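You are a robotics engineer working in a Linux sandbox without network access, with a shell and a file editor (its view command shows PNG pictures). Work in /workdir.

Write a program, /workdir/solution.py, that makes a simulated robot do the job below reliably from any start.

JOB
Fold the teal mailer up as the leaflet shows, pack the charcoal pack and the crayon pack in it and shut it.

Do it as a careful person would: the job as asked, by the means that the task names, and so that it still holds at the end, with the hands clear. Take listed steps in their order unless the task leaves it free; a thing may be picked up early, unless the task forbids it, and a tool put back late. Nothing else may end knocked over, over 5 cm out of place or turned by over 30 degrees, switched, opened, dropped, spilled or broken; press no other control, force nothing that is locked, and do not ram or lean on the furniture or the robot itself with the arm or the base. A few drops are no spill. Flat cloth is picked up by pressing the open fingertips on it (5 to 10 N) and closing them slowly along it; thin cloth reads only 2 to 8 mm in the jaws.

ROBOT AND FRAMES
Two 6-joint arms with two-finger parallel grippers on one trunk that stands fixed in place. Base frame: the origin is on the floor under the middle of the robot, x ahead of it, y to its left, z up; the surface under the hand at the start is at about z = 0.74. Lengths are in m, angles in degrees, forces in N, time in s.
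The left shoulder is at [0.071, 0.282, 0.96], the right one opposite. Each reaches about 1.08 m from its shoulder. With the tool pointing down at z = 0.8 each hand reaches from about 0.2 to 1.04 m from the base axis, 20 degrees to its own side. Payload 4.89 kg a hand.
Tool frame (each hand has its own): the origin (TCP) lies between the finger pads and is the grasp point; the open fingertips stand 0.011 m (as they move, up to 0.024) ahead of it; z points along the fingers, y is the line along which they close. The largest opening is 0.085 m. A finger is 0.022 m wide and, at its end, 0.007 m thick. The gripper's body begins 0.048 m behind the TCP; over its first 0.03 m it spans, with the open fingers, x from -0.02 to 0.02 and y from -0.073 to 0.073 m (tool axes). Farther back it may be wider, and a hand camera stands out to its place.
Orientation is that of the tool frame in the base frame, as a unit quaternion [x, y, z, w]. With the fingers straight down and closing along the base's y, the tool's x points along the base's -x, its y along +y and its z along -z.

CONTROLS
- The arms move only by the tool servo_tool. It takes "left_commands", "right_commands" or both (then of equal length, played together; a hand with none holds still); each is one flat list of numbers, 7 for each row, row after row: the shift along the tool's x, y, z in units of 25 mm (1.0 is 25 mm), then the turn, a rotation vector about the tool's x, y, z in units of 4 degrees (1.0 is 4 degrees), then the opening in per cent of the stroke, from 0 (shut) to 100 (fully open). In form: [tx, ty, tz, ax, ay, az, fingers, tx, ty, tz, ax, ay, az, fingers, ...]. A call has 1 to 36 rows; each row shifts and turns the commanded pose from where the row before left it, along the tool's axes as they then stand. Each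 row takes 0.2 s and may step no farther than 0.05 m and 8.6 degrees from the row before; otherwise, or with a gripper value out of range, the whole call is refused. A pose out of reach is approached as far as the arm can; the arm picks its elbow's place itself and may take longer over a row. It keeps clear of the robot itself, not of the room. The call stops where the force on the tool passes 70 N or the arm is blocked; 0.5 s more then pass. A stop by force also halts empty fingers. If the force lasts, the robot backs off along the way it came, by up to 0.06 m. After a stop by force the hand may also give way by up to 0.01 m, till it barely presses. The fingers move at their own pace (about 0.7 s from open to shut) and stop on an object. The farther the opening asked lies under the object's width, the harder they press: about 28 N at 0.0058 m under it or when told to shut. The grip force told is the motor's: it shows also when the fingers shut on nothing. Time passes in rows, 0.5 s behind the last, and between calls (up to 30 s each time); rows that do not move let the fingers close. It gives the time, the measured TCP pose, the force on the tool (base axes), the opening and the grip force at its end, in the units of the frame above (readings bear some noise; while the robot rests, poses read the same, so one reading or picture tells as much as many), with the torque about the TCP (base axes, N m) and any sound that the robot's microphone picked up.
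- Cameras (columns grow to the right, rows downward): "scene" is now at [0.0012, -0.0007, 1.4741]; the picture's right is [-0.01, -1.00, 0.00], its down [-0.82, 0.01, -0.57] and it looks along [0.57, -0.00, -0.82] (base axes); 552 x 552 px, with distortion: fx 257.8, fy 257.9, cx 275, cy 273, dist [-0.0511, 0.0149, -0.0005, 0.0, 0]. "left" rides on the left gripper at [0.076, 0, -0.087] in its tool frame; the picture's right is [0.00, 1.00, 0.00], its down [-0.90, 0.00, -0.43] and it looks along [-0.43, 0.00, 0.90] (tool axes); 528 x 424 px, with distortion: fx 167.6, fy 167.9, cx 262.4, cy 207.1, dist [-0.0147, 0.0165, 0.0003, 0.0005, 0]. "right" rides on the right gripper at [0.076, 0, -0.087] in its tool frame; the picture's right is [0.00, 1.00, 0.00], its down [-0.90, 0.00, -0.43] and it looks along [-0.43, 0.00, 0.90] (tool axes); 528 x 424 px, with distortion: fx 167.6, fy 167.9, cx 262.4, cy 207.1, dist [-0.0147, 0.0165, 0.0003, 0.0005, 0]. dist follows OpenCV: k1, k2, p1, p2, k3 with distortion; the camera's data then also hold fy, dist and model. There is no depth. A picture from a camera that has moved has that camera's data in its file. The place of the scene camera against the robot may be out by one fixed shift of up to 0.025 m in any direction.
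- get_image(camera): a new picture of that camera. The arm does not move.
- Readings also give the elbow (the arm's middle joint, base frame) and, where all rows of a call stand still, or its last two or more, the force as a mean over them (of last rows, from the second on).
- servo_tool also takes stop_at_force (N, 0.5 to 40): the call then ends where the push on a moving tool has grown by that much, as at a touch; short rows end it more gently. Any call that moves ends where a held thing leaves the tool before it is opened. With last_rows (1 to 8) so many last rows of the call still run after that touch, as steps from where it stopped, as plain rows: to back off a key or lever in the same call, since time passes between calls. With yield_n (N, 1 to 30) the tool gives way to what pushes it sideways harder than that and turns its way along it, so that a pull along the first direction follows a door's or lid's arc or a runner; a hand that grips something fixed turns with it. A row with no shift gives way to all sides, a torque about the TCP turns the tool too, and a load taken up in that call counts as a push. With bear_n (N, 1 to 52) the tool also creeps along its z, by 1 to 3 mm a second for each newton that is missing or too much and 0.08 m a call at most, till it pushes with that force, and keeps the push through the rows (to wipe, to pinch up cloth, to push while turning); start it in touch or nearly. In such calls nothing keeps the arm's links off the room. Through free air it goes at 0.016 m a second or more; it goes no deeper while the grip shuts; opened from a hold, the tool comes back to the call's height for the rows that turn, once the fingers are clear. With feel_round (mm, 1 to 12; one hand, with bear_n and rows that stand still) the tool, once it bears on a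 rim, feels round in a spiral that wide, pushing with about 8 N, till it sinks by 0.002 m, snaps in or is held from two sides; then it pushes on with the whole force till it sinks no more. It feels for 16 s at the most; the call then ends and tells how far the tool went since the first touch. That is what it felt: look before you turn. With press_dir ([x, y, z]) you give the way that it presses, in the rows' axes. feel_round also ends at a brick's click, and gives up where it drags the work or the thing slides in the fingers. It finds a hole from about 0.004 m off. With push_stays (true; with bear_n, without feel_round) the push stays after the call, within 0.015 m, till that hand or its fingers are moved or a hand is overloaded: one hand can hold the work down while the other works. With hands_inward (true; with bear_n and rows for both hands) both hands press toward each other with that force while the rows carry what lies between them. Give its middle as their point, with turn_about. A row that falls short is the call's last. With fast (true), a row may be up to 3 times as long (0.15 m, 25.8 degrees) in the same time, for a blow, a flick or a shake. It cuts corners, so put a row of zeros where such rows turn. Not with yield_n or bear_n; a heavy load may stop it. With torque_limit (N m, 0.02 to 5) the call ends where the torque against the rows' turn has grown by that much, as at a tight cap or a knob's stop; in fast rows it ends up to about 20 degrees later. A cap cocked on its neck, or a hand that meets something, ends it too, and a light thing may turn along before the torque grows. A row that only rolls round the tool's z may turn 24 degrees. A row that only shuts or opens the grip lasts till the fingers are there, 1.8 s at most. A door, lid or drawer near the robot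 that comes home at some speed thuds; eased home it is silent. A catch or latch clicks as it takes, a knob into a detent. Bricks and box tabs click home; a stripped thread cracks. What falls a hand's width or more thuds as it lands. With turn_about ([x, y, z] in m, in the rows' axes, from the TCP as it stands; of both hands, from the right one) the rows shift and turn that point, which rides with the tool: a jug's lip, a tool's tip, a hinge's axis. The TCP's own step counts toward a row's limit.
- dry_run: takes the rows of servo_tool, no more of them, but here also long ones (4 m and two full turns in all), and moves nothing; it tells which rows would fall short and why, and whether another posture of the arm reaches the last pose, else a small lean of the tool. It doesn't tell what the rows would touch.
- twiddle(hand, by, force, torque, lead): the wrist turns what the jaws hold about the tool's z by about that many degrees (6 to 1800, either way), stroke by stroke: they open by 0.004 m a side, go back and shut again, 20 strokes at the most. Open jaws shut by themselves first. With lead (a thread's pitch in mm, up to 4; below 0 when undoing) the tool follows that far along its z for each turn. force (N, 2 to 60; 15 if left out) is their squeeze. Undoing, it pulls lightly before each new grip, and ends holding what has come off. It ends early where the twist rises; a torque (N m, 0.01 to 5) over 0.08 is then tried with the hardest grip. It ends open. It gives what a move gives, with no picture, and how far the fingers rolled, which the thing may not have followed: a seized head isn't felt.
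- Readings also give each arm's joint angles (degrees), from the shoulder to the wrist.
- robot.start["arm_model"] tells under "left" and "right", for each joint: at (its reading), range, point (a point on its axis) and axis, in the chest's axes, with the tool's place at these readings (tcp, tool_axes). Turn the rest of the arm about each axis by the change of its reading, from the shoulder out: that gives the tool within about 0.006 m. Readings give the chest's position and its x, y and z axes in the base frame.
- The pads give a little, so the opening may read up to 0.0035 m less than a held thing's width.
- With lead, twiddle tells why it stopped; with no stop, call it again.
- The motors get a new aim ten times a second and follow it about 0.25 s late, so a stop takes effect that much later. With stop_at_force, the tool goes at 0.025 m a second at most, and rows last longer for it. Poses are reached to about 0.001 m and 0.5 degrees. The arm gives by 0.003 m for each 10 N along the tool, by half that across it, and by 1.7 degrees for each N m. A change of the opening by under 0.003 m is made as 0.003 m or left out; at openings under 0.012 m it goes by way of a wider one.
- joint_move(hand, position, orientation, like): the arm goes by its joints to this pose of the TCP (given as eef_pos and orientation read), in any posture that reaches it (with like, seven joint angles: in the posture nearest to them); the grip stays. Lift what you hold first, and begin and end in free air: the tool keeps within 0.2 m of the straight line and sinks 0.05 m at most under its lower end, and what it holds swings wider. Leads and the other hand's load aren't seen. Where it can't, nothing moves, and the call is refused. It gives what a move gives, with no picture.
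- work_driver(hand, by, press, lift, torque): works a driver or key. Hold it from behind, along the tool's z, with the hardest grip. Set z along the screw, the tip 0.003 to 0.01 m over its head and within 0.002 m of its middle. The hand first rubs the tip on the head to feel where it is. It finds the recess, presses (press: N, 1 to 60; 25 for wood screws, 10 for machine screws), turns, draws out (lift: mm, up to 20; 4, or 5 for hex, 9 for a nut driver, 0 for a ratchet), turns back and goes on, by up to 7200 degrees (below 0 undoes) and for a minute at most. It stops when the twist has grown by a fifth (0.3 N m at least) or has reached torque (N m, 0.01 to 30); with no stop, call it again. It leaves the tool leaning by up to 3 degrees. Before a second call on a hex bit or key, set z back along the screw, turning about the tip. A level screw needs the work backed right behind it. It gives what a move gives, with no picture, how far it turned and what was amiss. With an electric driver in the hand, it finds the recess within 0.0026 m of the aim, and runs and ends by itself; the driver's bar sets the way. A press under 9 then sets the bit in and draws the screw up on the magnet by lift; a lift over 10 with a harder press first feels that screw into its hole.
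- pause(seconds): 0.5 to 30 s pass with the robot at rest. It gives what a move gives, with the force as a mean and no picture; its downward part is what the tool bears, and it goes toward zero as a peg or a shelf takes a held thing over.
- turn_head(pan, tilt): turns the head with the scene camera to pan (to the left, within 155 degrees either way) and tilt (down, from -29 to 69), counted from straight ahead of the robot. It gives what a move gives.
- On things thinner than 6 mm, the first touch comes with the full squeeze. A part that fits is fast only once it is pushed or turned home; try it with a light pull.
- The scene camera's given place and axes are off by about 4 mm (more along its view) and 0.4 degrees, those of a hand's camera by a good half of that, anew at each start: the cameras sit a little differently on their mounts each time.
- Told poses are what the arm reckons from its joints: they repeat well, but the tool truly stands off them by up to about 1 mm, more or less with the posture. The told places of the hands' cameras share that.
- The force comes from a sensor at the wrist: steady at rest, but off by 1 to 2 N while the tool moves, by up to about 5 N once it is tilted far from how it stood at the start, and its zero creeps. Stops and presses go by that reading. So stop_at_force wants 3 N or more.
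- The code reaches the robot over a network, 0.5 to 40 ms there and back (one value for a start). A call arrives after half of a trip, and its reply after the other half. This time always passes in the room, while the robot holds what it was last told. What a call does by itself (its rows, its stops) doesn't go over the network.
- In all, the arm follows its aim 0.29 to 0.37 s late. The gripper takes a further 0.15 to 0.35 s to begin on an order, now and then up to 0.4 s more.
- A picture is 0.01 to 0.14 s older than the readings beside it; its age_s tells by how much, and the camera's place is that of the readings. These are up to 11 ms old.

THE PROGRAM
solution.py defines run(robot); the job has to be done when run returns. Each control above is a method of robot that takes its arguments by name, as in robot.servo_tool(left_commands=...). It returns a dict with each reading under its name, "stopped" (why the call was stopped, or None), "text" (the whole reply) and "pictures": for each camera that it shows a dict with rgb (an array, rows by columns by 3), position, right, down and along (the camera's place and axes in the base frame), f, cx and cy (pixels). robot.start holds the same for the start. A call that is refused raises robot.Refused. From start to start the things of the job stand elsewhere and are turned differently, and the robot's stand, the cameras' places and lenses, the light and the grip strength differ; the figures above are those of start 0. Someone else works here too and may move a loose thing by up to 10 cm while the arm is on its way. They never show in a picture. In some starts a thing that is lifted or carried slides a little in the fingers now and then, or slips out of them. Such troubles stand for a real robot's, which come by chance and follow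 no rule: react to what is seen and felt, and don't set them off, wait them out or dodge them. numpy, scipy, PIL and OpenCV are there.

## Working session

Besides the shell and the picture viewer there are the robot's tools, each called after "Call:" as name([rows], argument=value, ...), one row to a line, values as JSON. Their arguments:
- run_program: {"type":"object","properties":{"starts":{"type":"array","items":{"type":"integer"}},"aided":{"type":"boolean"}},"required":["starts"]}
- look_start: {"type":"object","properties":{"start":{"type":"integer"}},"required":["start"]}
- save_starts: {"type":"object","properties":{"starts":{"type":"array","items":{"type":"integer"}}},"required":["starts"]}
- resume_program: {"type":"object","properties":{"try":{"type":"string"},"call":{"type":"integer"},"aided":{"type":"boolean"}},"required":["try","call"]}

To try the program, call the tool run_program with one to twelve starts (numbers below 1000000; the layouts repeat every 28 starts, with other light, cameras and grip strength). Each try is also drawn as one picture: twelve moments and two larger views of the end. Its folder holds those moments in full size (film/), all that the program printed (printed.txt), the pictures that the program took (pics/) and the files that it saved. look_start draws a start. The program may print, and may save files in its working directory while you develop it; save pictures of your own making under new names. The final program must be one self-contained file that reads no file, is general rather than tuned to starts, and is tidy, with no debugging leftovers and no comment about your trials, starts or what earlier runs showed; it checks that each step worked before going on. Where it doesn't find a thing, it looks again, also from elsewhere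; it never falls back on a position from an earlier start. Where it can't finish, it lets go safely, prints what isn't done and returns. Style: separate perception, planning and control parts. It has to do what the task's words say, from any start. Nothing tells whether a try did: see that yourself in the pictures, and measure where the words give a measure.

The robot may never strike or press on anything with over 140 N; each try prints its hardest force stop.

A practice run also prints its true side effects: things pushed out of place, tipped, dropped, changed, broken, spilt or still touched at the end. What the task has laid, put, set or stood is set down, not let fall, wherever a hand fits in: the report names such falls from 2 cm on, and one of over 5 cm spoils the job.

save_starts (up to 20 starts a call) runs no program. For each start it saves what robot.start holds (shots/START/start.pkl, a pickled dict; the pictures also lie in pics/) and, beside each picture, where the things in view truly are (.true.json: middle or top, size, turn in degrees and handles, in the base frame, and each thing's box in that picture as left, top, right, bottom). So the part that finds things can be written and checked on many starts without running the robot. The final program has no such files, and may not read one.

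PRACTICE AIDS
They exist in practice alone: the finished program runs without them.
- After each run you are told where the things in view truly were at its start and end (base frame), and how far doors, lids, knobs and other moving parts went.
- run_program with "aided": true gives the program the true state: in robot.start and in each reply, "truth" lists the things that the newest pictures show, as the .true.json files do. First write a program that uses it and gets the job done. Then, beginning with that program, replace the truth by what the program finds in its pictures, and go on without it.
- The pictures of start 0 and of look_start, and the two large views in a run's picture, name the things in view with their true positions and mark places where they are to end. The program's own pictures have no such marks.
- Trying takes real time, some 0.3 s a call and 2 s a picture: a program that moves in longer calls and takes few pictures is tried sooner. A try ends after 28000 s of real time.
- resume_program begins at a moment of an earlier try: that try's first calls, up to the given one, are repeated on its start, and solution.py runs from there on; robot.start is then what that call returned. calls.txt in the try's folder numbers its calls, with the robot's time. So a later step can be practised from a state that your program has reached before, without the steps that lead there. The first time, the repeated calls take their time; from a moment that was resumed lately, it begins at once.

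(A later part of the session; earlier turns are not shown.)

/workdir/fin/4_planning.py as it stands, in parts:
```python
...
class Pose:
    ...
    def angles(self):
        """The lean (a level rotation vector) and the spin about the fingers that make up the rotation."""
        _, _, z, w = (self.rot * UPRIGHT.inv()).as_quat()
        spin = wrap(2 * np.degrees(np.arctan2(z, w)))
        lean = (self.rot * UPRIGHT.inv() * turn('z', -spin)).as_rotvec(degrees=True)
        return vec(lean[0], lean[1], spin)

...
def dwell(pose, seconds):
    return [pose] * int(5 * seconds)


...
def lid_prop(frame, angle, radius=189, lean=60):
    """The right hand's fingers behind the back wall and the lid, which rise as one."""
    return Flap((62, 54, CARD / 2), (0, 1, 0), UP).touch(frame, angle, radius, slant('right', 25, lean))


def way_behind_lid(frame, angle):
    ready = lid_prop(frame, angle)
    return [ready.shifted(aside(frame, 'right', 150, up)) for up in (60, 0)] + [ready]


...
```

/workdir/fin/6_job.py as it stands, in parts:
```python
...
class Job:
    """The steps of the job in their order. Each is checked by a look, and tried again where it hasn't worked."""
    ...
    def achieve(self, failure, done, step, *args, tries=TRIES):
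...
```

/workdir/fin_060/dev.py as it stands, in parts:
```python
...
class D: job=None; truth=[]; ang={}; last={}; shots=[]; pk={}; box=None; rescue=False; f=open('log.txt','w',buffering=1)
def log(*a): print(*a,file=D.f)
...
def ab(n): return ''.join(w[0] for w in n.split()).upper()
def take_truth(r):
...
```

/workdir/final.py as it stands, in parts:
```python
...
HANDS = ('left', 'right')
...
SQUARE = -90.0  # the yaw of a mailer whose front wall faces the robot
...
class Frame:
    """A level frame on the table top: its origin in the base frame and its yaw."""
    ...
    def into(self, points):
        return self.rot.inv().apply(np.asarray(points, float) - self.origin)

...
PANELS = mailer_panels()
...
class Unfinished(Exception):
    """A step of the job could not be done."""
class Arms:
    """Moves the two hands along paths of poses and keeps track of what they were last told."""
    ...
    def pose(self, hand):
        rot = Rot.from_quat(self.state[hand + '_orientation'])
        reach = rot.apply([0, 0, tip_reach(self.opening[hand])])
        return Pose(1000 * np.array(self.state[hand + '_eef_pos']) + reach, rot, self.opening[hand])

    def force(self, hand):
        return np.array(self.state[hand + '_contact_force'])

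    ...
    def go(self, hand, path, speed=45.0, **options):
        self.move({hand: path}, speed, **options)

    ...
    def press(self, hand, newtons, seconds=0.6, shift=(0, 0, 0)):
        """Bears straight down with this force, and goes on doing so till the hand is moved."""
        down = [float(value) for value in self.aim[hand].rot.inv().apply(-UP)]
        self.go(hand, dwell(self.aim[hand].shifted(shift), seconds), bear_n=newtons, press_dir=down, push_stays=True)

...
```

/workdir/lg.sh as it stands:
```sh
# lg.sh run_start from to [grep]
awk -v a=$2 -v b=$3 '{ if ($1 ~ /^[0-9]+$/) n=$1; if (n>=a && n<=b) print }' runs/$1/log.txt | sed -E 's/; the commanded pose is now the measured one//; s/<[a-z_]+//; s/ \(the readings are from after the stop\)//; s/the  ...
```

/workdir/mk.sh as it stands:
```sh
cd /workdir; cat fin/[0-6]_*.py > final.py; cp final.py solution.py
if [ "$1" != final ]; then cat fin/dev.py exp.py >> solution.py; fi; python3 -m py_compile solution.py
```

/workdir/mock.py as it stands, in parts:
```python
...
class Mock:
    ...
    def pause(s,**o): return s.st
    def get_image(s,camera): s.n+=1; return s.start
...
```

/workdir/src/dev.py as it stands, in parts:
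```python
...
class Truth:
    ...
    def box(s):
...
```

```bash
cd /workdir && for r in runs/060_* runs/063_*; do grep -hE "roll_side:(4|5|6)<" $r/log.txt | sed -E 's/<make_side//; s/ +/ /g; s/\[ /[/g' | cut -d' ' -f3- | awk -v r=$(basename $r) '{printf "%s %s\n", (NR%3==1? r:"    "), $0}' | cut -c1-150; done | head -130
```

```text
060_start13 roll_side:4 L[-30 -55 51]F1w3 R[262 -9 12]F3w0 BW=83 FW=83 LOW=4 |[0.4 -3.3 -0.8] tilt9 
     roll_side:5 R[217 -9 7]F2w0 |[0.2 -3.1 -0.6] tilt9 
     roll_side:6 L[-24 -54 30]F1w3 R[221 -9 17]F1w0 FW=90 LOW=1 RIW=6 ROW=12 RWT=6 |[2.6 -0.8 -0.5] 
060_start13 roll_side:4 R[30 -55 52]F1w3 L[-260 -10 12]F4w0 |[5.4 0.4 -0.1] tilt5 
     roll_side:5 L[-215 -10 8]F3w0 |[5.2 0.4 -0.1] tilt5 
     roll_side:6 R[25 -54 30]F2w3 L[-220 -9 18]F4w0 LIW=6 LOW=12 LWT=6 |[2.9 1.4 -0.1] 
060_start14 roll_side:4 L[-30 -55 51]F0w3 R[262 -9 12]F2w0 BW=84 FW=84 LOW=4 |[-1.6 -1.9 -0.2] tilt9 
     roll_side:5 R[217 -9 8]F2w0 |[-1.4 -2.1 -0.3] tilt9 
     roll_side:6 L[-25 -54 30]F2w3 R[221 -9 18]F2w0 FW=90 LOW=1 RIW=6 ROW=12 RWT=6 |[0.6 -0.3 0.3] 
060_start14 roll_side:4 R[29 -54 52]F1w3 L[-261 -11 13]F2w0 |[2.7 -0.7 0. ] tilt5 
     roll_side:5 L[-216 -11 8]F1w0 |[2.7 -0.7 0. ] tilt5 
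     roll_side:6 R[25 -54 30]F1w3 L[-220 -11 19]F1w0 LIW=6 LOW=12 LWT=6 |[1.5 0.3 0. ] tilt1 
060_start16 roll_side:4 L[-29 -55 51]F1w3 R[261 -10 13]F2w0 BW=85 FW=84 LOW=4 |[-0. -2.9 -0.2] tilt9 
     roll_side:5 R[216 -10 8]F2w0 |[-0.4 -2.9 -0.3] tilt9 
     roll_side:6 L[-25 -54 30]F1w3 R[220 -10 19]F3w0 FW=90 LOW=1 RIW=6 ROW=13 RWT=7 |[1.1 -0.8 0.1] 
060_start16 roll_side:4 R[29 -54 51]F3w3 L[-260 -9 12]F3w0 |[3.9 0.1 -0.1] tilt6 
     roll_side:5 L[-215 -9 8]F3w0 |[3.9 0.1 -0.1] tilt6 
     roll_side:6 R[25 -54 30]F2w3 L[-219 -9 19]F4w0 LIW=6 LOW=12 LWT=7 |[2.1 0. -0.1] 
060_start17 roll_side:4 L[-29 -54 51]F1w3 R[260 -9 11]F2w0 BW=83 FW=83 LOW=4 |[-1.1 -1.4 -0.4] tilt9 
     roll_side:5 R[216 -9 7]F1w0 ROW=2 |[-1.7 -1.6 -0.3] tilt9 
     roll_side:6 L[-25 -54 30]F1w3 R[220 -9 17]F1w0 FW=90 LOW=1 RIW=6 ROW=13 RWT=7 |[-0.5 -0.2 0.1] 
060_start17 roll_side:4 R[29 -54 52]F1w3 L[-261 -10 14]F2w0 |[2. -0.6 0.1] tilt5 
     roll_side:5 L[-216 -10 9]F2w0 |[2. -0.6 0.1] tilt5 
     roll_side:6 R[25 -54 30]F0w3 L[-219 -10 19]F3w0 LIW=6 LOW=13 LWT=7 |[0.5 0.1 0.1] tilt1 
060_start18 roll_side:4 L[-29 -54 52]F1w3 R[260 -9 13]F1w0 BW=84 FW=82 LOW=3 |[-2.7 -0.9 -0. ] tilt9 
     roll_side:5 R[216 -9 8]F1w0 |[-2.7 -1.1 -0. ] tilt9 
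     roll_side:6 L[-25 -53 30]F1w3 R[219 -10 18]F1w0 FW=90 LOW=1 RIW=6 ROW=12 RWT=6 |[-1.9 0.4 0.2] tilt1 
060_start18 roll_side:4 R[29 -55 52]F1w3 L[-261 -11 13]F2w0 |[3.7 -0.4 0.1] tilt5 
     roll_side:5 L[-216 -10 8]F2w0 |[3.7 -0.6 -0.1] tilt5 
     roll_side:6 R[25 -54 30]F1w3 L[-220 -9 19]F2w0 LIW=6 LOW=12 LWT=6 |[1.7 0.4 -0.1] 
060_start20 roll_side:4 L[-29 -55 51]F1w3 R[261 -10 13]F2w0 BW=85 FW=84 LOW=4 |[-1.3 -1.7 -0.5] tilt8 
     roll_side:5 R[217 -10 8]F3w0 |[-2.1 -1.7 -0.5] tilt9 
     roll_side:6 L[-25 -54 30]F1w3 R[221 -10 18]F3w0 FW=90 LOW=1 RIW=6 ROW=12 RWT=7 |[-1.1 0.7 -0. ] 
060_start20 roll_side:4 R[28 -54 51]F2w3 L[-260 -10 13]F2w0 |[1.3 -1. 0.1] tilt6 
     roll_side:5 L[-216 -10 8]F2w0 |[1.5 -1. -0. ] tilt6 
     roll_side:6 R[25 -54 30]F1w3 L[-220 -10 18]F3w0 LIW=6 LOW=12 LWT=6 |[0.3 -0.9 0.1] 
060_start22 roll_side:4 L[-29 -55 52]F1w3 R[263 -9 13]F2w0 BW=84 FW=82 LOW=4 |[-0.7 -2. -0.4] tilt10 
     roll_side:5 R[218 -9 8]F2w0 |[-0.7 -2. -0.4] tilt10 
     roll_side:6 L[-25 -54 30]F1w3 R[222 -10 18]F2w0 FW=89 LOW=1 RIW=6 ROW=12 RWT=6 |[0.4 -0.2 0.3] tilt1 
060_start22 roll_side:4 R[29 -54 52]F1w3 L[-261 -9 14]F2w0 |[2.6 -0.4 0.2] tilt5 
     roll_side:5 L[-217 -9 9]F1w0 |[2.6 -0.4 0.2] tilt5 
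     roll_side:6 R[25 -54 30]F0w3 L[-221 -9 19]F2w0 LIW=6 LOW=13 LWT=6 |[1.6 -0.1 -0.1] 
060_start26 roll_side:4 L[-29 -55 51]F1w3 R[262 -8 13]F2w0 BW=85 FW=83 LOW=3 |[-3. -1.1 -0.1] tilt9 
     roll_side:5 R[217 -8 9]F2w0 |[-3. -0.9 0.1] tilt9 
     roll_side:6 L[-25 -54 30]F2w3 R[221 -9 19]F1w0 FW=89 LOW=1 RIW=6 ROW=12 RWT=7 |[-1.6 0.3 0.1] tilt1 
060_start26 roll_side:4 R[29 -54 51]F1w3 L[-262 -10 13]F3w0 |[3.2 -0.6 -0.1] tilt5 
     roll_side:5 L[-217 -10 9]F3w0 |[3.2 -0.6 -0.1] tilt5 
     roll_side:6 R[25 -54 31]F1w3 L[-221 -10 19]F3w0 LIW=6 LOW=12 LWT=7 |[1.2 0.2 0.1] 
060_start27 roll_side:4 L[-29 -55 52]F1w3 R[261 -9 12]F2w0 BW=83 FW=83 LOW=4 |[-1.4 -1.1 -0.1] tilt9 
     roll_side:5 R[216 -10 8]F3w0 |[-1.4 -0.9 -0.1] tilt9 
     roll_side:6 L[-25 -54 30]F2w3 R[220 -9 19]F3w0 FW=90 LOW=1 RIW=6 ROW=12 RWT=7 |[-0.6 0.7 -0.1] 
060_start27 roll_side:4 R[29 -55 51]F2w3 L[-261 -9 13]F1w0 |[1.9 -0.9 0.1] tilt6 
     roll_side:5 L[-216 -9 8]F1w0 |[1.9 -0.3 0.1] tilt6 
     roll_side:6 R[26 -53 30]F0w3 L[-220 -10 18]F1w0 LIW=6 LOW=11 LWT=6 |[1.1 0.8 -0.3] tilt1 
060_start6 roll_side:4 L[-30 -55 50]F2w3 R[261 -9 12]F2w0 BW=84 FW=84 LOW=4 |[-2.8 -1.5 -0. ] tilt8 
     roll_side:5 R[217 -9 7]F2w0 |[-2.8 -1.3 0. ] tilt8 
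     roll_side:6 L[-25 -54 31]F1w3 R[221 -9 17]F2w0 FW=90 LOW=1 RIW=6 ROW=12 RWT=6 |[-0.8 0.1 0.2] 
060_start6 roll_side:4 R[29 -55 52]F1w3 L[-261 -10 13]F2w0 |[3. -0.7 -0.1] tilt5 
     roll_side:5 L[-216 -9 8]F1w0 |[3. -0.7 -0.1] tilt5 
     roll_side:6 R[25 -54 30]F1w3 L[-221 -9 19]F3w0 LIW=6 LOW=12 LWT=7 |[2. 0.1 -0.3] 
063_start1007 roll_side:4 L[-29 -55 50]F1w3 R[261 -9 12]F4w0 BW=84 FW=83 LOW=3 |[-1.5 -0.7 -0.4] tilt8 
     roll_side:5 R[216 -9 7]F5w0 |[-1.7 -0.7 -0.6] tilt9 
     roll_side:6 L[-25 -54 31]F1w3 R[220 -9 17]F5w0 FW=89 LOW=1 RIW=6 ROW=12 RWT=6 |[-0.9 0.5 0.1] tilt1 
063_start1007 roll_side:4 R[29 -54 52]F2w3 L[-262 -11 13]F1w0 |[3.6 -0. -0.2] tilt5 
     roll_side:5 L[-217 -11 8]F1w0 |[3.6 -0. -0.2] tilt5 
     roll_side:6 R[25 -53 30]F1w3 L[-221 -11 19]F1w0 LIW=5 LOW=12 LWT=6 |[2.4 0.2 -0. ] 
063_start1010 roll_side:4 L[-30 -55 50]F1w3 R[260 -9 12]F1w0 BW=83 FW=82 |[-3.7 -1.6 0. ] tilt8 
     roll_side:5 R[220 -8 10]F13w0 FW=88 RIW=9 ROW=5 RWT=7 |[-14.7 -2. 0.5] tilt5 
     roll_side:6 L[-26 -53 36]F27w3 R[225 -7 22]F17w0 FW=90 RIW=18 ROW=1 RWT=12 |[-3.5 1.2 0.1] tilt1 
063_start1012 roll_side:4 L[-29 -55 52]F2w3 R[261 -10 13]F3w0 BW=84 FW=83 LOW=4 |[-1.2 -2.3 -0.6] tilt8 
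     roll_side:5 R[216 -10 8]F3w0 |[-1.2 -2.3 -0.6] tilt9 
     roll_side:6 L[-25 -53 30]F2w3 R[220 -10 19]F3w0 FW=90 LOW=1 RIW=6 ROW=12 RWT=7 |[-0.8 0.9 -0. ] 
063_start1012 roll_side:4 R[30 -55 52]F2w3 L[-261 -9 12]F1w0 |[4.1 -1.2 -0.2] tilt6 
     roll_side:5 L[-215 -9 8]F1w0 |[3.9 -0.4 -0.1] tilt6 
     roll_side:6 R[25 -54 30]F2w3 L[-220 -9 18]F1w0 LIW=6 LOW=12 LWT=6 |[1.7 -0.4 -0. ] 
063_start1013 roll_side:4 L[-29 -54 52]F1w3 R[261 -9 12]F1w0 BW=84 FW=82 LOW=3 |[-2.5 0.1 -0.3] tilt9 
     roll_side:5 R[217 -10 7]F0w0 |[-2.5 -0.3 -0.3] tilt9 
     roll_side:6 L[-25 -54 31]F2w3 R[221 -10 17]F1w0 FW=89 LOW=1 RIW=6 ROW=12 RWT=6 |[-1.5 -0.1 0.4] tilt1 
063_start1013 roll_side:4 R[29 -54 52]F1w3 L[-260 -10 13]F4w0 |[1.7 -0.2 -0.1] tilt5 
     roll_side:5 L[-215 -10 8]F3w0 |[1.9 -0.2 -0.1] tilt5 
     roll_side:6 R[25 -54 30]F1w3 L[-219 -11 18]F3w0 LIW=6 LOW=12 LWT=6 |[-1. 0.4 -0.1] 
063_start1014 roll_side:4 L[-29 -55 52]F1w3 R[262 -10 13]F3w0 BW=85 FW=84 LOW=4 |[-1.6 -1.8 -0.3] tilt8 
     roll_side:5 R[217 -10 8]F3w0 |[-1.6 -1.8 -0.2] tilt8 
     roll_side:6 L[-25 -53 31]F3w3 R[221 -10 18]F2w0 FW=90 LOW=1 RIW=6 ROW=12 RWT=7 |[-1. 0.2 -0. ] 
063_start1014 roll_side:4 R[29 -55 51]F1w3 L[-261 -10 13]F1w0 |[2.3 -0.6 -0. ] tilt6 
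     roll_side:5 L[-216 -11 8]F1w0 |[2.3 -0.6 -0. ] tilt6 
     roll_side:6 R[26 -53 30]F1w3 L[-221 -11 18]F1w0 LIW=6 LOW=12 LWT=7 |[1.3 0.4 -0. ] 
063_start1015 roll_side:4 L[-29 -55 50]F1w3 R[261 -10 12]F3w0 BW=84 FW=83 LOW=4 |[-2.4 -1.6 -0.4] tilt9 
     roll_side:5 R[216 -10 8]F3w0 |[-2.4 -1.6 -0.4] tilt9 
     roll_side:6 L[-25 -55 30]F1w3 R[220 -11 18]F2w0 FW=89 LOW=1 RIW=6 ROW=12 RWT=6 |[-0.2 -0.4 0.2] tilt1 
063_start1015 roll_side:4 R[30 -54 51]F2w3 L[-262 -10 13]F2w0 |[3.5 -0.7 0.2] tilt5 
     roll_side:5 L[-216 -10 8]F2w0 |[3.7 -0.7 0. ] tilt5 
     roll_side:6 R[25 -54 30]F1w3 L[-221 -10 19]F2w0 LIW=6 LOW=12 LWT=6 |[1.1 0.4 0. ] 
063_start1016 roll_side:4 L[-29 -55 51]F1w3 R[260 -9 13]F3w0 BW=84 FW=84 LOW=3 |[-0.6 -2.2 -0.3] tilt8 
     roll_side:5 R[216 -10 8]F2w0 |[-0.4 -2.2 -0.2] tilt9 
     roll_side:6 L[-25 -54 30]F2w3 R[220 -10 18]F1w0 FW=90 LOW=1 RIW=6 ROW=13 RWT=7 |[0.4 -1.1 -0.1] 
063_start1016 roll_side:4 R[29 -54 51]F1w3 L[-260 -10 13]F2w0 |[2.6 -0.1 0.1] tilt5 
     roll_side:5 L[-215 -10 8]F3w0 |[2.6 -0.1 0.1] tilt5 
     roll_side:6 R[25 -54 30]F1w3 L[-219 -10 18]F3w0 LIW=6 LOW=13 LWT=7 |[1.4 0. -0.3] 
063_start1017 roll_side:4 L[-30 -55 51]F1w3 R[262 -10 13]F2w0 BW=83 FW=83 LOW=4 |[-1.9 -1.2 -0.4] tilt9 
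     roll_side:5 R[217 -9 8]F3w0 |[-1.9 -1.2 -0.4] tilt9 
     roll_side:6 L[-25 -54 31]F2w3 R[221 -10 18]F3w0 FW=89 LOW=1 RIW=6 ROW=12 RWT=7 |[-0.7 -0.4 0.2] tilt1 
063_start1017 roll_side:4 R[30 -55 51]F1w3 L[-261 -10 13]F1w0 |[4.1 -0.8 -0.2] tilt5 
     roll_side:5 L[-216 -11 8]F2w0 |[3.5 -0.8 -0.2] tilt5 
     roll_side:6 R[25 -54 30]F1w3 L[-221 -11 19]F2w0 LIW=6 LOW=13 LWT=7 |[2. 0.5 -0. ] 
063_start1018 roll_side:4 L[-29 -55 51]F1w3 R[262 -10 13]F0w0 BW=84 FW=83 LOW=4 |[-1.2 -1.9 -0.3] tilt9 
     roll_side:5 R[217 -11 8]F1w0 |[-1.2 -1.9 -0.3] tilt9 
     roll_side:6 L[-25 -54 31]F1w3 R[221 -11 19]F2w0 FW=90 LOW=1 RIW=6 ROW=12 RWT=7 |[0.2 -0.1 -0.2] 
063_start1018 roll_side:4 R[29 -54 51]F1w3 L[-261 -10 13]F3w0 |[3.3 -0.3 0.2] tilt5 
     roll_side:5 L[-215 -11 8]F4w0 |[3.3 -0.3 0.2] tilt5 
     roll_side:6 R[25 -54 30]F1w3 L[-220 -11 18]F3w0 LIW=6 LOW=12 LWT=6 |[1.1 -0.2 0.1] 
063_start1019 roll_side:4 L[-29 -55 51]F1w3 R[262 -9 13]F2w0 BW=84 FW=83 LOW=4 |[-2.8 -2.1 -0.3] tilt9 
     roll_side:5 R[217 -9 8]F3w0 |[-3. -1.9 -0.3] tilt9 
     roll_side:6 L[-25 -54 31]F1w3 R[221 -9 18]F1w0 FW=89 LOW=1 RIW=6 ROW=12 RWT=7 |[-1.2 0.5 0. ] tilt1 
063_start1019 roll_side:4 R[28 -55 52]F0w3 L[-261 -10 13]F2w0 |[2.4 -1.5 -0.1] tilt5 
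     roll_side:5 L[-216 -10 8]F3w0 |[2.4 -1.7 -0.3] tilt5 
     roll_side:6 R[26 -54 30]F1w3 L[-221 -10 18]F3w0 LIW=6 LOW=12 LWT=6 |[2.1 0.1 0. ] 
```

```bash
cd /workdir && for r in runs/063_start101[2-6]; do echo $r; grep -hE "straighten_back_wall:[45]|roll_side:1[34]<|make_side:(11|16|20|21)" $r/log.txt | sed -E 's/<make_side//; s/ +/ /g; s/\[ /[/g' | cut -c1-150 | head -10; done; cat exp_lid.py | head -40; grep -n "turn_head" runs/063_start1010/calls.txt; head -5 runs/063_start1010/calls.txt; tail -3 runs/063_start1010/log.txt
```

```text
runs/063_start1012
126 285s straighten_back_wall:4 R[62 97 183]F4w0 BW=86 |[-0. -0.1 0.1] 
127 286s straighten_back_wall:4 R[62 141 170]F4w0 |[-0. -0.1 0.1] 
128 288s straighten_back_wall:5 R[212 142 229]F4w0 |[-0. -0.2 -0.1] 
135 302s roll_side:13 R[112 -11 116]F2w0 RBE=88 ROW=85 |[-0.8 0.9 -0. ] 
136 310s roll_side:14 R[90 -1 12]F2w30 RIW=74 ROW=89 RWT=86 |[-1.2 0.9 0.1] 
137 312s roll_side:14 R[97 -1 14]F4w15 RIW=102 RWT=72 |[0. 1.1 -0.2] 
138 314s make_side:11 R[100 24 24]F4w17 |[0. 2.3 0.7] 
139 316s make_side:16 R[100 23 24]F17w9 RIW=110 RWT=70 |[-0.2 2.3 0.5] 
140 319s make_side:20 R[100 23 16]F54w10 RIW=91 RWT=89 |[-0.2 2.3 0.5] click, click 
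141 321s make_side:21 R[100 25 22]F1w19 BW=88 |[-0.2 2.1 0.3] 
runs/063_start1013
131 292s straighten_back_wall:4 R[62 98 183]F2w0 BW=87 |[-0.8 -0.1 -0.3] 
132 294s straighten_back_wall:4 R[62 142 169]F3w0 |[-0.8 -0.1 -0.3] 
133 296s straighten_back_wall:5 R[212 143 228]F2w0 |[-0.7 0.1 -0.2] 
140 310s roll_side:13 R[112 -10 116]F1w0 RBE=88 RFE=89 ROW=84 |[-1.5 0.9 0.4] 
141 318s roll_side:14 R[90 -0 12]F2w30 RIW=71 ROW=89 RWT=88 |[-1.1 1. 0.2] 
142 320s roll_side:14 R[98 -0 15]F1w14 RIW=109 RWT=70 |[-0.7 0.8 0.1] stopped in row 7 (right hand): the held thing left the tool; the commanded pose 
143 321s roll_side:14 R[98 -0 14]F0w14 |[-0.7 0.8 0.1] 
144 324s make_side:11 R[100 24 24]F2w17 |[-0.9 0.8 0. ] 
145 326s make_side:16 R[99 24 24]F13w9 |[-0.5 0.8 0.1] 
146 329s make_side:20 R[99 25 19]F47w10 BW=88 RIW=93 RWT=87 |[-0.5 0.8 0.1] click, click 
runs/063_start1014
122 277s straighten_back_wall:4 R[62 98 182]F4w0 BW=87 |[-0.7 -0.4 -0.4] 
123 278s straighten_back_wall:4 R[62 141 169]F3w0 |[-0.7 -0.4 -0.4] 
124 280s straighten_back_wall:5 R[212 142 229]F3w0 |[-0.7 -0.3 -0.2] 
131 294s roll_side:13 R[112 -10 116]F2w0 RBE=88 RFE=89 ROW=85 |[-0.8 0.8 -0. ] 
132 302s roll_side:14 R[90 0 13]F3w28 RIW=68 ROW=89 RWT=92 |[-0.6 0.8 0.1] 
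133 305s roll_side:14 R[98 0 14]F3w15 RIW=103 RWT=71 |[0. 1. -0.2] 
134 308s make_side:11 R[100 24 24]F4w17 RIW=106 |[-0.2 3. 0.8] 
135 310s make_side:16 R[100 23 25]F17w10 RIW=110 |[-0.4 2.8 0.5] 
136 313s make_side:20 R[99 23 15]F43w10 BW=88 RIW=86 RWT=94 |[-0.4 2.8 0.5] click, click 
137 315s make_side:21 R[100 24 17]F10w19 |[-0.4 2.8 0.5] 
runs/063_start1015
128 279s straighten_back_wall:4 R[63 99 183]F3w0 BW=86 |[0.8 -0. -0.5] 
129 281s straighten_back_wall:4 R[63 143 168]F3w0 |[0.8 -0. -0.5] 
130 283s straighten_back_wall:5 R[213 143 228]F3w0 |[0.8 -0. -0.5] 
137 297s roll_side:13 R[112 -10 116]F3w0 RFE=89 ROW=85 |[-0.4 -0.2 -0. ] 
138 305s roll_side:14 R[91 0 12]F1w28 RBE=90 RIW=71 ROW=89 RWT=90 |[-0.4 -0.2 -0. ] 
139 308s roll_side:14 R[98 -0 14]F3w15 RIW=102 RWT=72 |[0.2 -0.2 -0.1] 
140 310s make_side:11 R[99 24 25]F5w17 |[0.2 1.8 0.6] 
141 313s make_side:16 R[100 24 26]F18w10 RIW=110 |[0. 1.8 0.5] 
142 316s make_side:20 R[100 24 15]F53w10 BW=88 RIW=86 RWT=94 |[0. 1.8 0.5] click, click 
143 318s make_side:21 R[100 24 20]F2w18 |[0. 1.8 0.5] 
runs/063_start1016
122 272s straighten_back_wall:4 R[62 100 183]F3w0 BW=86 |[-0.2 -0.8 -0.2] 
123 274s straighten_back_wall:4 R[62 144 168]F3w0 |[-0.2 -0.8 -0.2] 
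124 276s straighten_back_wall:5 R[212 144 227]F3w0 |[-0. -0.8 -0.2] 
131 289s roll_side:13 R[111 -10 116]F1w0 RFE=89 ROW=85 |[0.4 -1.1 -0.1] 
132 297s roll_side:14 R[90 -0 12]F2w30 RBE=89 RIW=67 ROW=89 RWT=92 |[0.2 -0.9 0.1] 
133 300s roll_side:14 R[98 -0 14]F3w15 RIW=102 RWT=72 |[0.6 -0.9 0.1] 
134 303s make_side:11 R[98 23 25]F7w18 RIW=94 RWT=77 |[1.6 0.1 0.1] 
135 305s make_side:16 R[101 23 25]F18w9 RIW=111 RWT=69 |[1. 0.1 0.2] 
136 308s make_side:20 R[101 23 14]F55w10 BW=88 RIW=86 RWT=94 |[0.8 0.1 0.2] click, click 
137 310s make_side:21 R[99 24 20]F1w18 |[0.8 0.1 0.2] 
def setup(self):
    take_truth(self.robot.get_image(camera='scene')); take_truth(self.robot.get_image(camera='right'))
    self.box=D.box; self.flat=False
def do(self):
    setup(self); self.arms.opening.update(left=0,right=0); self.arms.aim={h:self.arms.pose(h) for h in HANDS}
    self.fold('right', 'lid', 84, self.shut_lid)
Job.do=do
1:1 1.1 s turn_head
1 1.1 s turn_head
2 3.6 s servo_tool
3 3.6 s get_image
4 6.4 s servo_tool
5 6.5 s get_image
215 497s leave:6 L[-289 56 241]F0w0 R[290 57 239]F2w0 |[-1. -1. 0.1]   
mounts {'scene': array([ 0.8, -4.7, -1.6,  0.6,  0.2, -0. ]), 'left': array([1.8, 1.3, 0.9, 0. , 0.1, 0. ]), 'right': array([-0.1, -0.9, -2.6, -0. , -0.1, -0. ])}
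angles {'RFE': 85, 'FW': 79, 'ROW': 51, 'RWT': 37, 'LW': 0, 'RIW': 70, 'LBE': 84, 'LIW': 0, 'LWT': 1, 'LOW': 0, 'RBE': 87, 'LFE': 85, 'L': 2, 'BW': 81, 'T': 1, 'RW': -1}
```

```bash
cd /workdir && cat > exp_base.py <<'EOF'
def setup(self, holder=None, opening=None, locked=()):
    take_truth(self.robot.get_image(camera='scene'))
    for h in HANDS: take_truth(self.robot.get_image(camera=h))
    self.box=D.box; self.flat=False; self.holder=holder; self.locked=set(locked)
    self.arms.opening.update(opening or dict(left=0,right=0)); self.arms.aim={h:self.arms.pose(h) for h in HANDS}
    self.edge=Frame((self.box.frame.origin[0]-150,0),SQUARE)
    self.slack={c:6 for c in PANELS if abs(self.box.angles[c])>20}
    self.packs={k:Frame(np.array(t['centre'])*1000,t['yaw']) for k,t in D.pk.items()}
    if holder: self.arms.press(holder,12,0.8)
def watch(self, names, times):
    o=[]
    for t in times:
        r=self.robot.pause(seconds=t); take_truth(r); o.append(f"{r['clock']:.0f}s "+' '.join(f"{ab(n)}={D.ang[n]:.1f}" for n in names))
    print(' | '.join(o))
EOF
cat exp_base.py > exp.py; cat >> exp.py <<'EOF'
def nudge(self, angle, secs):
    m=self.box; reach = way_behind_lid(m.frame, 70)
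    push = [lid_prop(m.frame, a) for a in (85, 95, angle)]
    self.arms.go('right', reach); self.arms.go('right', push+dwell(push[-1],secs), 10.0)
    print('nudge',angle,secs,'held at',D.ang['back wall'],D.ang['lid'],self.arms.force('right'))
    self.arms.go('right', push[::-1]+reach[-1:], 10.0); self.arms.go('right', reach[::-1])
    watch(self,['back wall','lid'],[.5,5,5,10,10])
def do(self):
    setup(self,'left')
    watch(self,['back wall','lid'],[.5,5])
    nudge(self,104,2); nudge(self,104,12); nudge(self,118,2); nudge(self,118,12); nudge(self,104,2)
    raise Unfinished('exp')
Job.do=do
Job.leave=lambda s:None
EOF
bash mk.sh; sed -n 150,156p runs/063_start1010/calls.txt
```

```text
150 329.9 s servo_tool
151 332.0 s servo_tool
152 332.9 s servo_tool
153 332.9 s get_image
154 338.5 s servo_tool
155 346.4 s servo_tool
156 347.3 s servo_tool
```

Call:
resume_program(try="063_start1010", call=153, aided=true)

```text
start 1010: the program ran to its end; ended at 603 s after 55 calls; force stops 1, the hardest at 77 N; side effects: home box front is still touched; picture: runs/064_start1010/film.png
truly, at the start (base frame, m): teal mailer middle [0.624, 0.071, 0.741], turned -57.0 degrees; charcoal pack middle [0.79, 0.397, 0.748], turned 35.0 degrees; teal mailer inside top [0.627, 0.074, 0.743], turned -57.0 degrees; crayon pack middle [0.74, -0.225, 0.748], turned 50.0 degrees; teal mailer right front ear middle [0.62, -0.078, 0.741], turned to -0.0 degrees (shut 90.0, open 0.0); teal mailer front wall middle [0.552, 0.025, 0.741], turned to 0.0 degrees (shut 90.0, open 0.0); teal mailer right outer wall middle [0.697, -0.042, 0.741], turned to -0.0 degrees (shut 90.0, open 0.0); teal mailer right wall top middle [0.716, -0.071, 0.741], turned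 to 0.0 degrees (shut 90.0, open 0.0); teal mailer left lid wing middle [0.704, 0.26, 0.741], turned to 0.0 degrees (shut 90.0, open 0.0); teal mailer right inner wall middle [0.734, -0.1, 0.741], turned to 0.0 degrees (shut 90.0, open 0.0); teal mailer left back ear middle [0.627, 0.221, 0.741], turned to 0.0 degrees (shut 90.0, open 0.0); teal mailer left inner wall middle [0.513, 0.243, 0.741], turned to 0.0 degrees (shut 90.0, open 0.0); teal mailer left wall top middle [0.532, 0.214, 0.741], turned to 0.0 degrees (shut 90.0, open 0.0); teal mailer left outer wall middle [0.551, 0.185, 0.741], turned to -0.0 degrees (shut 90.0, open 0.0); teal mailer right back ear middle [0.762, 0.013, 0.741], turned to 0.0 degrees (shut 90.0, open 0.0); teal mailer left front ear middle [0.486, 0.13, 0.741], turned to -0.0 degrees (shut 90.0, open 0.0)
truly, at the end (base frame, m): teal mailer middle [0.609, -0.006, 0.742], turned -91.0 degrees; charcoal pack middle [0.79, 0.397, 0.748], turned 35.0 degrees; teal mailer inside top [0.613, -0.006, 0.743], turned -91.0 degrees; crayon pack middle [0.799, -0.31, 0.748], turned 0.0 degrees; teal mailer front wall middle [0.555, -0.005, 0.773], turned to 89.6 degrees (shut 90.0, open 0.0); teal mailer left front ear middle [0.58, 0.097, 0.772], turned to 84.6 degrees (shut 90.0, open 0.0); teal mailer back wall middle [0.665, -0.007, 0.773], turned to 87.3 degrees (shut 90.0, open 0.0); teal mailer left back ear middle [0.642, 0.096, 0.773], turned to 84.4 degrees (shut 90.0, open 0.0); teal mailer lid middle [0.655, -0.006, 0.856], turned to 14.5 degrees (shut 90.0, open 0.0); teal mailer left outer wall middle [0.611, 0.129, 0.742], turned to 0.5 degrees (shut 90.0, open 0.0); teal mailer right front ear middle [0.577, -0.107, 0.772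], turned to 85.0 degrees (shut 90.0, open 0.0); teal mailer left lid wing middle [0.657, 0.109, 0.856], turned to 0.0 degrees (shut 90.0, open 0.0); teal mailer right back ear middle [0.64, -0.107, 0.773], turned to 86.8 degrees (shut 90.0, open 0.0); teal mailer right outer wall middle [0.608, -0.133, 0.762], turned to 41.1 degrees (shut 90.0, open 0.0); teal mailer tuck flap middle [0.645, -0.006, 0.935], turned to -12.8 degrees (shut 90.0, open 0.0); teal mailer right lid wing middle [0.654, -0.122, 0.856], turned to 0.0 degrees (shut 90.0, open 0.0)
truly, parts that move: teal mailer right front ear turns from 90 (shut) to 0 (open) degrees: -0 at the start, -5.5 to 148.9 on the way, 85 at the end; teal mailer front wall turns from 90 (shut) to 0 (open) degrees: 0 at the start, -3.4 to 137.6 on the way, 89.6 at the end; teal mailer right outer wall turns from 90 (shut) to 0 (open) degrees: -0 at the start, -0 to 89.5 on the way, 41.1 at the end; teal mailer right wall top turns from 90 (shut) to 0 (open) degrees: 0 at the start, -3 to 11.6 on the way, 2.3 at the end; teal mailer left lid wing turns from 90 (shut) to 0 (open) degrees: 0 at the start, 0 to 0 on the way, 0 at the end; teal mailer right inner wall turns from 90 (shut) to 0 (open) degrees: 0 at the start, 0 to 45.8 on the way, 24.1 at the end; teal mailer left back ear turns from 90 (shut) to 0 (open) degrees: 0 at the start, -36.7 to 147.3 on the way, 84.4 at the end; teal mailer left inner wall turns from 90 (shut) to 0 (open) degrees: 0 at the start, 0 to 0 on the way, -0 at the end
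336s BW=79.9 L=0.8 | 341s BW=79.9 L=0.8
nudge 104 2 held at 92.6 12.6 [ 0.3 -1.4  0.2]
359s BW=86.5 L=1.4 | 365s BW=86.2 L=1.4 | 370s BW=86.0 L=1.4 | 381s BW=85.9 L=1.4 | 391s BW=85.7 L=1.4
nudge 104 12 held at 92.6 12.4 [ 0.  -0.9  0.3]
417s BW=86.5 L=1.4 | 422s BW=86.4 L=1.4 | 428s BW=86.3 L=1.4 | 438s BW=86.1 L=1.4 | 449s BW=86.0 L=1.4
nudge 118 2 held at 92.6 26.1 [12.5 -5.8  5.6]
465s BW=87.6 L=11.3 | 470s BW=87.3 L=11.3 | 476s BW=87.1 L=11.2 | 486s BW=86.9 L=11.2 | 497s BW=86.7 L=11.2
nudge 118 12 held at 92.6 29.0 [12.2 -4.4  5.2]
524s BW=88.1 L=14.6 | 530s BW=87.8 L=14.6 | 535s BW=87.6 L=14.6 | 546s BW=87.4 L=14.6 | 556s BW=87.2 L=14.5
nudge 104 2 held at 92.5 18.2 [-2.  -1.8  0.2]
571s BW=88.3 L=14.6 | 576s BW=87.9 L=14.6 | 582s BW=87.7 L=14.6 | 592s BW=87.5 L=14.6 | 603s BW=87.3 L=14.5
Stopped: exp. Not done: folding the mailer, packing the charcoal pack, packing the crayon pack, shutting the mailer.
```

```bash
cd /workdir && cat exp_base.py > exp.py; cat >> exp.py <<'EOF'
_c2=Arms._call
def c2(self,steps,options):
    r=_c2(self,steps,options); log('      ',' '.join(f"{ab(n)}={D.ang[n]:.1f}" for n in ('back wall','front wall','lid','right back ear','right outer wall','right wall top','right inner wall')), self.force('left'), D.box.frame.into(self.pose('left').tip)); return r
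Arms._call=c2
def do(self):
    setup(self); self.holder='left'
    self.achieve('the right side wall is not locked', lambda: 'right' in self.locked, self.make_side, 'right', self.arms.clicks, tries=2)
    raise Unfinished('exp')
Job.do=do
Job.leave=lambda s:None
EOF
bash mk.sh
```

```text
(no output)
```

Call:
resume_program(try="063_start1010", call=153, aided=true)

```text
start 1010: the program crashed; ended at 337 s after 4 calls; force stops 0; side effects: home box front is still touched; picture: runs/065_start1010/film.png
truly, at the start (base frame, m): teal mailer middle [0.624, 0.071, 0.741], turned -57.0 degrees; charcoal pack middle [0.79, 0.397, 0.748], turned 35.0 degrees; teal mailer inside top [0.627, 0.074, 0.743], turned -57.0 degrees; crayon pack middle [0.74, -0.225, 0.748], turned 50.0 degrees; teal mailer right front ear middle [0.62, -0.078, 0.741], turned to -0.0 degrees (shut 90.0, open 0.0); teal mailer front wall middle [0.552, 0.025, 0.741], turned to 0.0 degrees (shut 90.0, open 0.0); teal mailer right outer wall middle [0.697, -0.042, 0.741], turned to -0.0 degrees (shut 90.0, open 0.0); teal mailer right wall top middle [0.716, -0.071, 0.741], turned to 0.0 degrees (shut 90.0, open 0.0); teal mailer left lid wing middle [0.704, 0.26, 0.741], turned to 0.0 degrees (shut 90.0, open 0.0); teal mailer right inner wall middle [0.734, -0.1, 0.741], turned to 0.0 degrees (shut 90.0, open 0.0); teal mailer left back ear middle [0.627, 0.221, 0.741], turned to 0.0 degrees (shut 90.0, open 0.0); teal mailer left inner wall middle [0.513, 0.243, 0.741], turned to 0.0 degrees (shut 90.0, open 0.0); teal mailer left wall top middle [0.532, 0.214, 0.741], turned to 0.0 degrees (shut 90.0, open 0.0); teal mailer left outer wall middle [0.551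, 0.185, 0.741], turned to -0.0 degrees (shut 90.0, open 0.0); teal mailer right back ear middle [0.762, 0.013, 0.741], turned to 0.0 degrees (shut 90.0, open 0.0); teal mailer left front ear middle [0.486, 0.13, 0.741], turned to -0.0 degrees (shut 90.0, open 0.0)
truly, at the end (base frame, m): teal mailer middle [0.608, -0.005, 0.742], turned -91.0 degrees; charcoal pack middle [0.79, 0.397, 0.748], turned 35.0 degrees; teal mailer inside top [0.612, -0.005, 0.743], turned -91.0 degrees; crayon pack middle [0.799, -0.31, 0.748], turned 0.0 degrees; teal mailer front wall middle [0.554, -0.004, 0.773], turned to 89.8 degrees (shut 90.0, open 0.0); teal mailer left front ear middle [0.579, 0.097, 0.772], turned to 84.8 degrees (shut 90.0, open 0.0); teal mailer tuck flap middle [0.698, -0.006, 0.934], turned to 1.1 degrees (shut 90.0, open 0.0); teal mailer right lid wing middle [0.683, -0.121, 0.855], turned to 0.0 degrees (shut 90.0, open 0.0); teal mailer back wall middle [0.668, -0.006, 0.773], turned to 78.8 degrees (shut 90.0, open 0.0); teal mailer left back ear middle [0.646, 0.097, 0.776], turned to 84.6 degrees (shut 90.0, open 0.0); teal mailer lid middle [0.684, -0.006, 0.855], turned to 0.8 degrees (shut 90.0, open 0.0); teal mailer right front ear middle [0.577, -0.107, 0.772], turned to 85.2 degrees (shut 90.0, open 0.0); teal mailer left outer wall middle [0.61, 0.13, 0.742], turned to 0.5 degrees (shut 90.0, open 0.0); teal mailer right back ear middle [0.643, -0.107, 0.776], turned to 86.7 degrees (shut 90.0, open 0.0); teal mailer right outer wall middle [0.607, -0.132, 0.762], turned to 41.4 degrees (shut 90.0, open 0.0); teal mailer left lid wing middle [0.685, 0.109, 0.855], turned to 0.0 degrees (shut 90.0, open 0.0)
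truly, parts that move: teal mailer right front ear turns from 90 (shut) to 0 (open) degrees: -0 at the start, -0 to 85.3 on the way, 85.2 at the end; teal mailer front wall turns from 90 (shut) to 0 (open) degrees: 0 at the start, 0 to 89.8 on the way, 89.8 at the end; teal mailer right outer wall turns from 90 (shut) to 0 (open) degrees: -0 at the start, -0 to 41.6 on the way, 41.4 at the end; teal mailer right wall top turns from 90 (shut) to 0 (open) degrees: 0 at the start, 0 to 0 on the way, 0 at the end; teal mailer left lid wing turns from 90 (shut) to 0 (open) degrees: 0 at the start, 0 to 0 on the way, 0 at the end; teal mailer right inner wall turns from 90 (shut) to 0 (open) degrees: 0 at the start, 0 to 0 on the way, 0 at the end; teal mailer left back ear turns from 90 (shut) to 0 (open) degrees: 0 at the start, 0 to 84.6 on the way, 84.6 at the end; teal mailer left inner wall turns from 90 (shut) to 0 (open) degrees: 0 at the start, 0 to 0 on the way, 0 at the end
Traceback (most recent call last):
  File "solution.py", line 1783, in run
    try: _run(robot)
         ~~~~^^^^^^^
  File "solution.py", line 1699, in run
    job.do()
    ~~~~~~^^
  File "solution.py", line 1807, in do
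    self.achieve('the right side wall is not locked', lambda: 'right' in self.locked, self.make_side, 'right', self.arms.clicks, tries=2)
    ~~~~~~~~~~~~^^^^^^^^^^^^^^^^^^^^^^^^^^^^^^^^^^^^^^^^^^^^^^^^^^^^^^^^^^^^^^^^^^^^^^^^^^^^^^^^^^^^^^^^^^^^^^^^^^^^^^^^^^^^^^^^^^^^^^^^^
  File "solution.py", line 1268, in achieve
    step(*args)
    ~~~~^^^^^^^
  File "solution.py", line 1513, in make_side
    self.straighten_back_wall()
    ~~~~~~~~~~~~~~~~~~~~~~~~~^^
  File "solution.py", line 1545, in straighten_back_wall
    self.arms.go('right', plan.reach)
    ~~~~~~~~~~~~^^^^^^^^^^^^^^^^^^^^^
  File "solution.py", line 1191, in go
    self.move({hand: path}, speed, **options)
    ~~~~~~~~~^^^^^^^^^^^^^^^^^^^^^^^^^^^^^^^^
  File "solution.py", line 1180, in move
    done += max(1, self._call({h: [self.aim[h]] + s[done + 1:done + 37] for h, s in steps.items()}, options))
                   ~~~~~~~~~~^^^^^^^^^^^^^^^^^^^^^^^^^^^^^^^^^^^^^^^^^^^^^^^^^^^^^^^^^^^^^^^^^^^^^^^^^^^^^^^
  File "solution.py", line 1803, in c2
    r=_c2(self,steps,options); log('      ',' '.join(f"{ab(n)}={D.ang[n]:.1f}" for n in ('back wall','front wall','lid','right back ear','right outer wall','right wall top','right inner wall')), self.force('left'), D.box.frame.into(self.pose('left').tip)); return r
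                                            ~~~~~~~~^^^^^^^^^^^^^^^^^^^^^^^^^^^^^^^^^^^^^^^^^^^^^^^^^^^^^^^^^^^^^^^^^^^^^^^^^^^^^^^^^^^^^^^^^^^^^^^^^^^^^^^^^^^^^^^^^^^^^^^^^^^^^^^^^^^^^^^^^^^^^
  File "solution.py", line 1803, in <genexpr>
    r=_c2(self,steps,options); log('      ',' '.join(f"{ab(n)}={D.ang[n]:.1f}" for n in ('back wall','front wall','lid','right back ear','right outer wall','right wall top','right inner wall')), self.force('left'), D.box.frame.into(self.pose('left').tip)); return r
                                                                ~~~~~^^^
KeyError: 'right wall top'
```

```bash
cd /workdir && ./lg.sh 065_start1010 0 100
```

```text
1 straighten_back_wall:3 R[62 130 174]F3w0 BW=79 FW=90 LBE=85 LFE=85 RBE=87 RFE=85 ROW=41 |[-0.4 -0. -0.1] 
mounts {'scene': array([0., 0., 0., 0., 0., 0.]), 'left': array([0., 0., 0., 0., 0., 0.]), 'right': array([0., 0., 0., 0., 0., 0.])}
angles {'FW': 90, 'LFE': 85, 'BW': 79, 'LBE': 85, 'RFE': 85, 'LOW': 0, 'RW': 0, 'L': 1, 'RBE': 87, 'LWT': 1, 'LW': 0, 'ROW': 41, 'T': 1}
```

```bash
cd /workdir && sed -i 's/{D.ang\[n\]:.1f}" for n in (/{D.ang.get(n,-99):.1f}" for n in (/' exp.py && bash mk.sh
```

```text
(no output)
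```

Call:
resume_program(try="063_start1010", call=153, aided=true)

```text
start 1010: the program ran to its end; ended at 444 s after 45 calls; force stops 0; side effects: home box front is still touched; picture: runs/066_start1010/film.png
truly, at the start (base frame, m): teal mailer middle [0.624, 0.071, 0.741], turned -57.0 degrees; charcoal pack middle [0.79, 0.397, 0.748], turned 35.0 degrees; teal mailer inside top [0.627, 0.074, 0.743], turned -57.0 degrees; crayon pack middle [0.74, -0.225, 0.748], turned 50.0 degrees; teal mailer right front ear middle [0.62, -0.078, 0.741], turned to -0.0 degrees (shut 90.0, open 0.0); teal mailer front wall middle [0.552, 0.025, 0.741], turned to 0.0 degrees (shut 90.0, open 0.0); teal mailer right outer wall middle [0.697, -0.042, 0.741], turned to -0.0 degrees (shut 90.0, open 0.0); teal mailer right wall top middle [0.716, -0.071, 0.741], turned to 0.0 degrees (shut 90.0, open 0.0); teal mailer left lid wing middle [0.704, 0.26, 0.741], turned to 0.0 degrees (shut 90.0, open 0.0); teal mailer right inner wall middle [0.734, -0.1, 0.741], turned to 0.0 degrees (shut 90.0, open 0.0); teal mailer left back ear middle [0.627, 0.221, 0.741], turned to 0.0 degrees (shut 90.0, open 0.0); teal mailer left inner wall middle [0.513, 0.243, 0.741], turned to 0.0 degrees (shut 90.0, open 0.0); teal mailer left wall top middle [0.532, 0.214, 0.741], turned to 0.0 degrees (shut 90.0, open 0.0); teal mailer left outer wall middle [0.551, 0.185, 0.741], turned to -0.0 degrees (shut 90.0, open 0.0); teal mailer right back ear middle [0.762, 0.013, 0.741], turned to 0.0 degrees (shut 90.0, open 0.0); teal mailer left front ear middle [0.486, 0.13, 0.741], turned to -0.0 degrees (shut 90.0, open 0.0)
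truly, at the end (base frame, m): teal mailer middle [0.608, -0.008, 0.743], turned -91.0 degrees; charcoal pack middle [0.79, 0.397, 0.748], turned 35.0 degrees; teal mailer inside top [0.612, -0.008, 0.744], turned -91.0 degrees; crayon pack middle [0.799, -0.31, 0.748], turned 0.0 degrees; teal mailer front wall middle [0.554, -0.006, 0.775], turned to 89.1 degrees (shut 90.0, open 0.0); teal mailer left front ear middle [0.579, 0.095, 0.773], turned to 84.7 degrees (shut 90.0, open 0.0); teal mailer back wall middle [0.664, -0.008, 0.774], turned to 87.7 degrees (shut 90.0, open 0.0); teal mailer left back ear middle [0.642, 0.094, 0.773], turned to 84.5 degrees (shut 90.0, open 0.0); teal mailer lid middle [0.668, -0.008, 0.858], turned to 0.2 degrees (shut 90.0, open 0.0); teal mailer right front ear middle [0.576, -0.107, 0.775], turned to 89.5 degrees (shut 90.0, open 0.0); teal mailer left outer wall middle [0.61, 0.127, 0.742], turned to 0.8 degrees (shut 90.0, open 0.0); teal mailer right lid wing middle [0.666, -0.123, 0.859], turned to -0.9 degrees (shut 90.0, open 0.0); teal mailer right inner wall middle [0.607, -0.104, 0.776], turned to 91.1 degrees (shut 90.0, open 0.0); teal mailer right wall top middle [0.607, -0.107, 0.807], turned to 88.2 degrees (shut 90.0, open 0.0); teal mailer right outer wall middle [0.607, -0.111, 0.776], turned to 89.5 degrees (shut 90.0, open 0.0); teal mailer right back ear middle [0.638, -0.108, 0.774], turned to 89.5 degrees (shut 90.0, open 0.0)
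truly, parts that move: teal mailer right front ear turns from 90 (shut) to 0 (open) degrees: -0 at the start, -0 to 90.1 on the way, 89.5 at the end; teal mailer front wall turns from 90 (shut) to 0 (open) degrees: 0 at the start, 0 to 91.3 on the way, 89.1 at the end; teal mailer right outer wall turns from 90 (shut) to 0 (open) degrees: -0 at the start, -0 to 90.4 on the way, 89.5 at the end; teal mailer right wall top turns from 90 (shut) to 0 (open) degrees: 0 at the start, 0 to 88.2 on the way, 88.2 at the end; teal mailer left lid wing turns from 90 (shut) to 0 (open) degrees: 0 at the start, 0 to 0 on the way, 0 at the end; teal mailer right inner wall turns from 90 (shut) to 0 (open) degrees: 0 at the start, 0 to 124.2 on the way, 91.1 at the end; teal mailer left back ear turns from 90 (shut) to 0 (open) degrees: 0 at the start, 0 to 84.6 on the way, 84.5 at the end; teal mailer left inner wall turns from 90 (shut) to 0 (open) degrees: 0 at the start, 0 to 0 on the way, 0 at the end
Stopped: exp. Not done: folding the mailer, packing the charcoal pack, packing the crayon pack, shutting the mailer.
```

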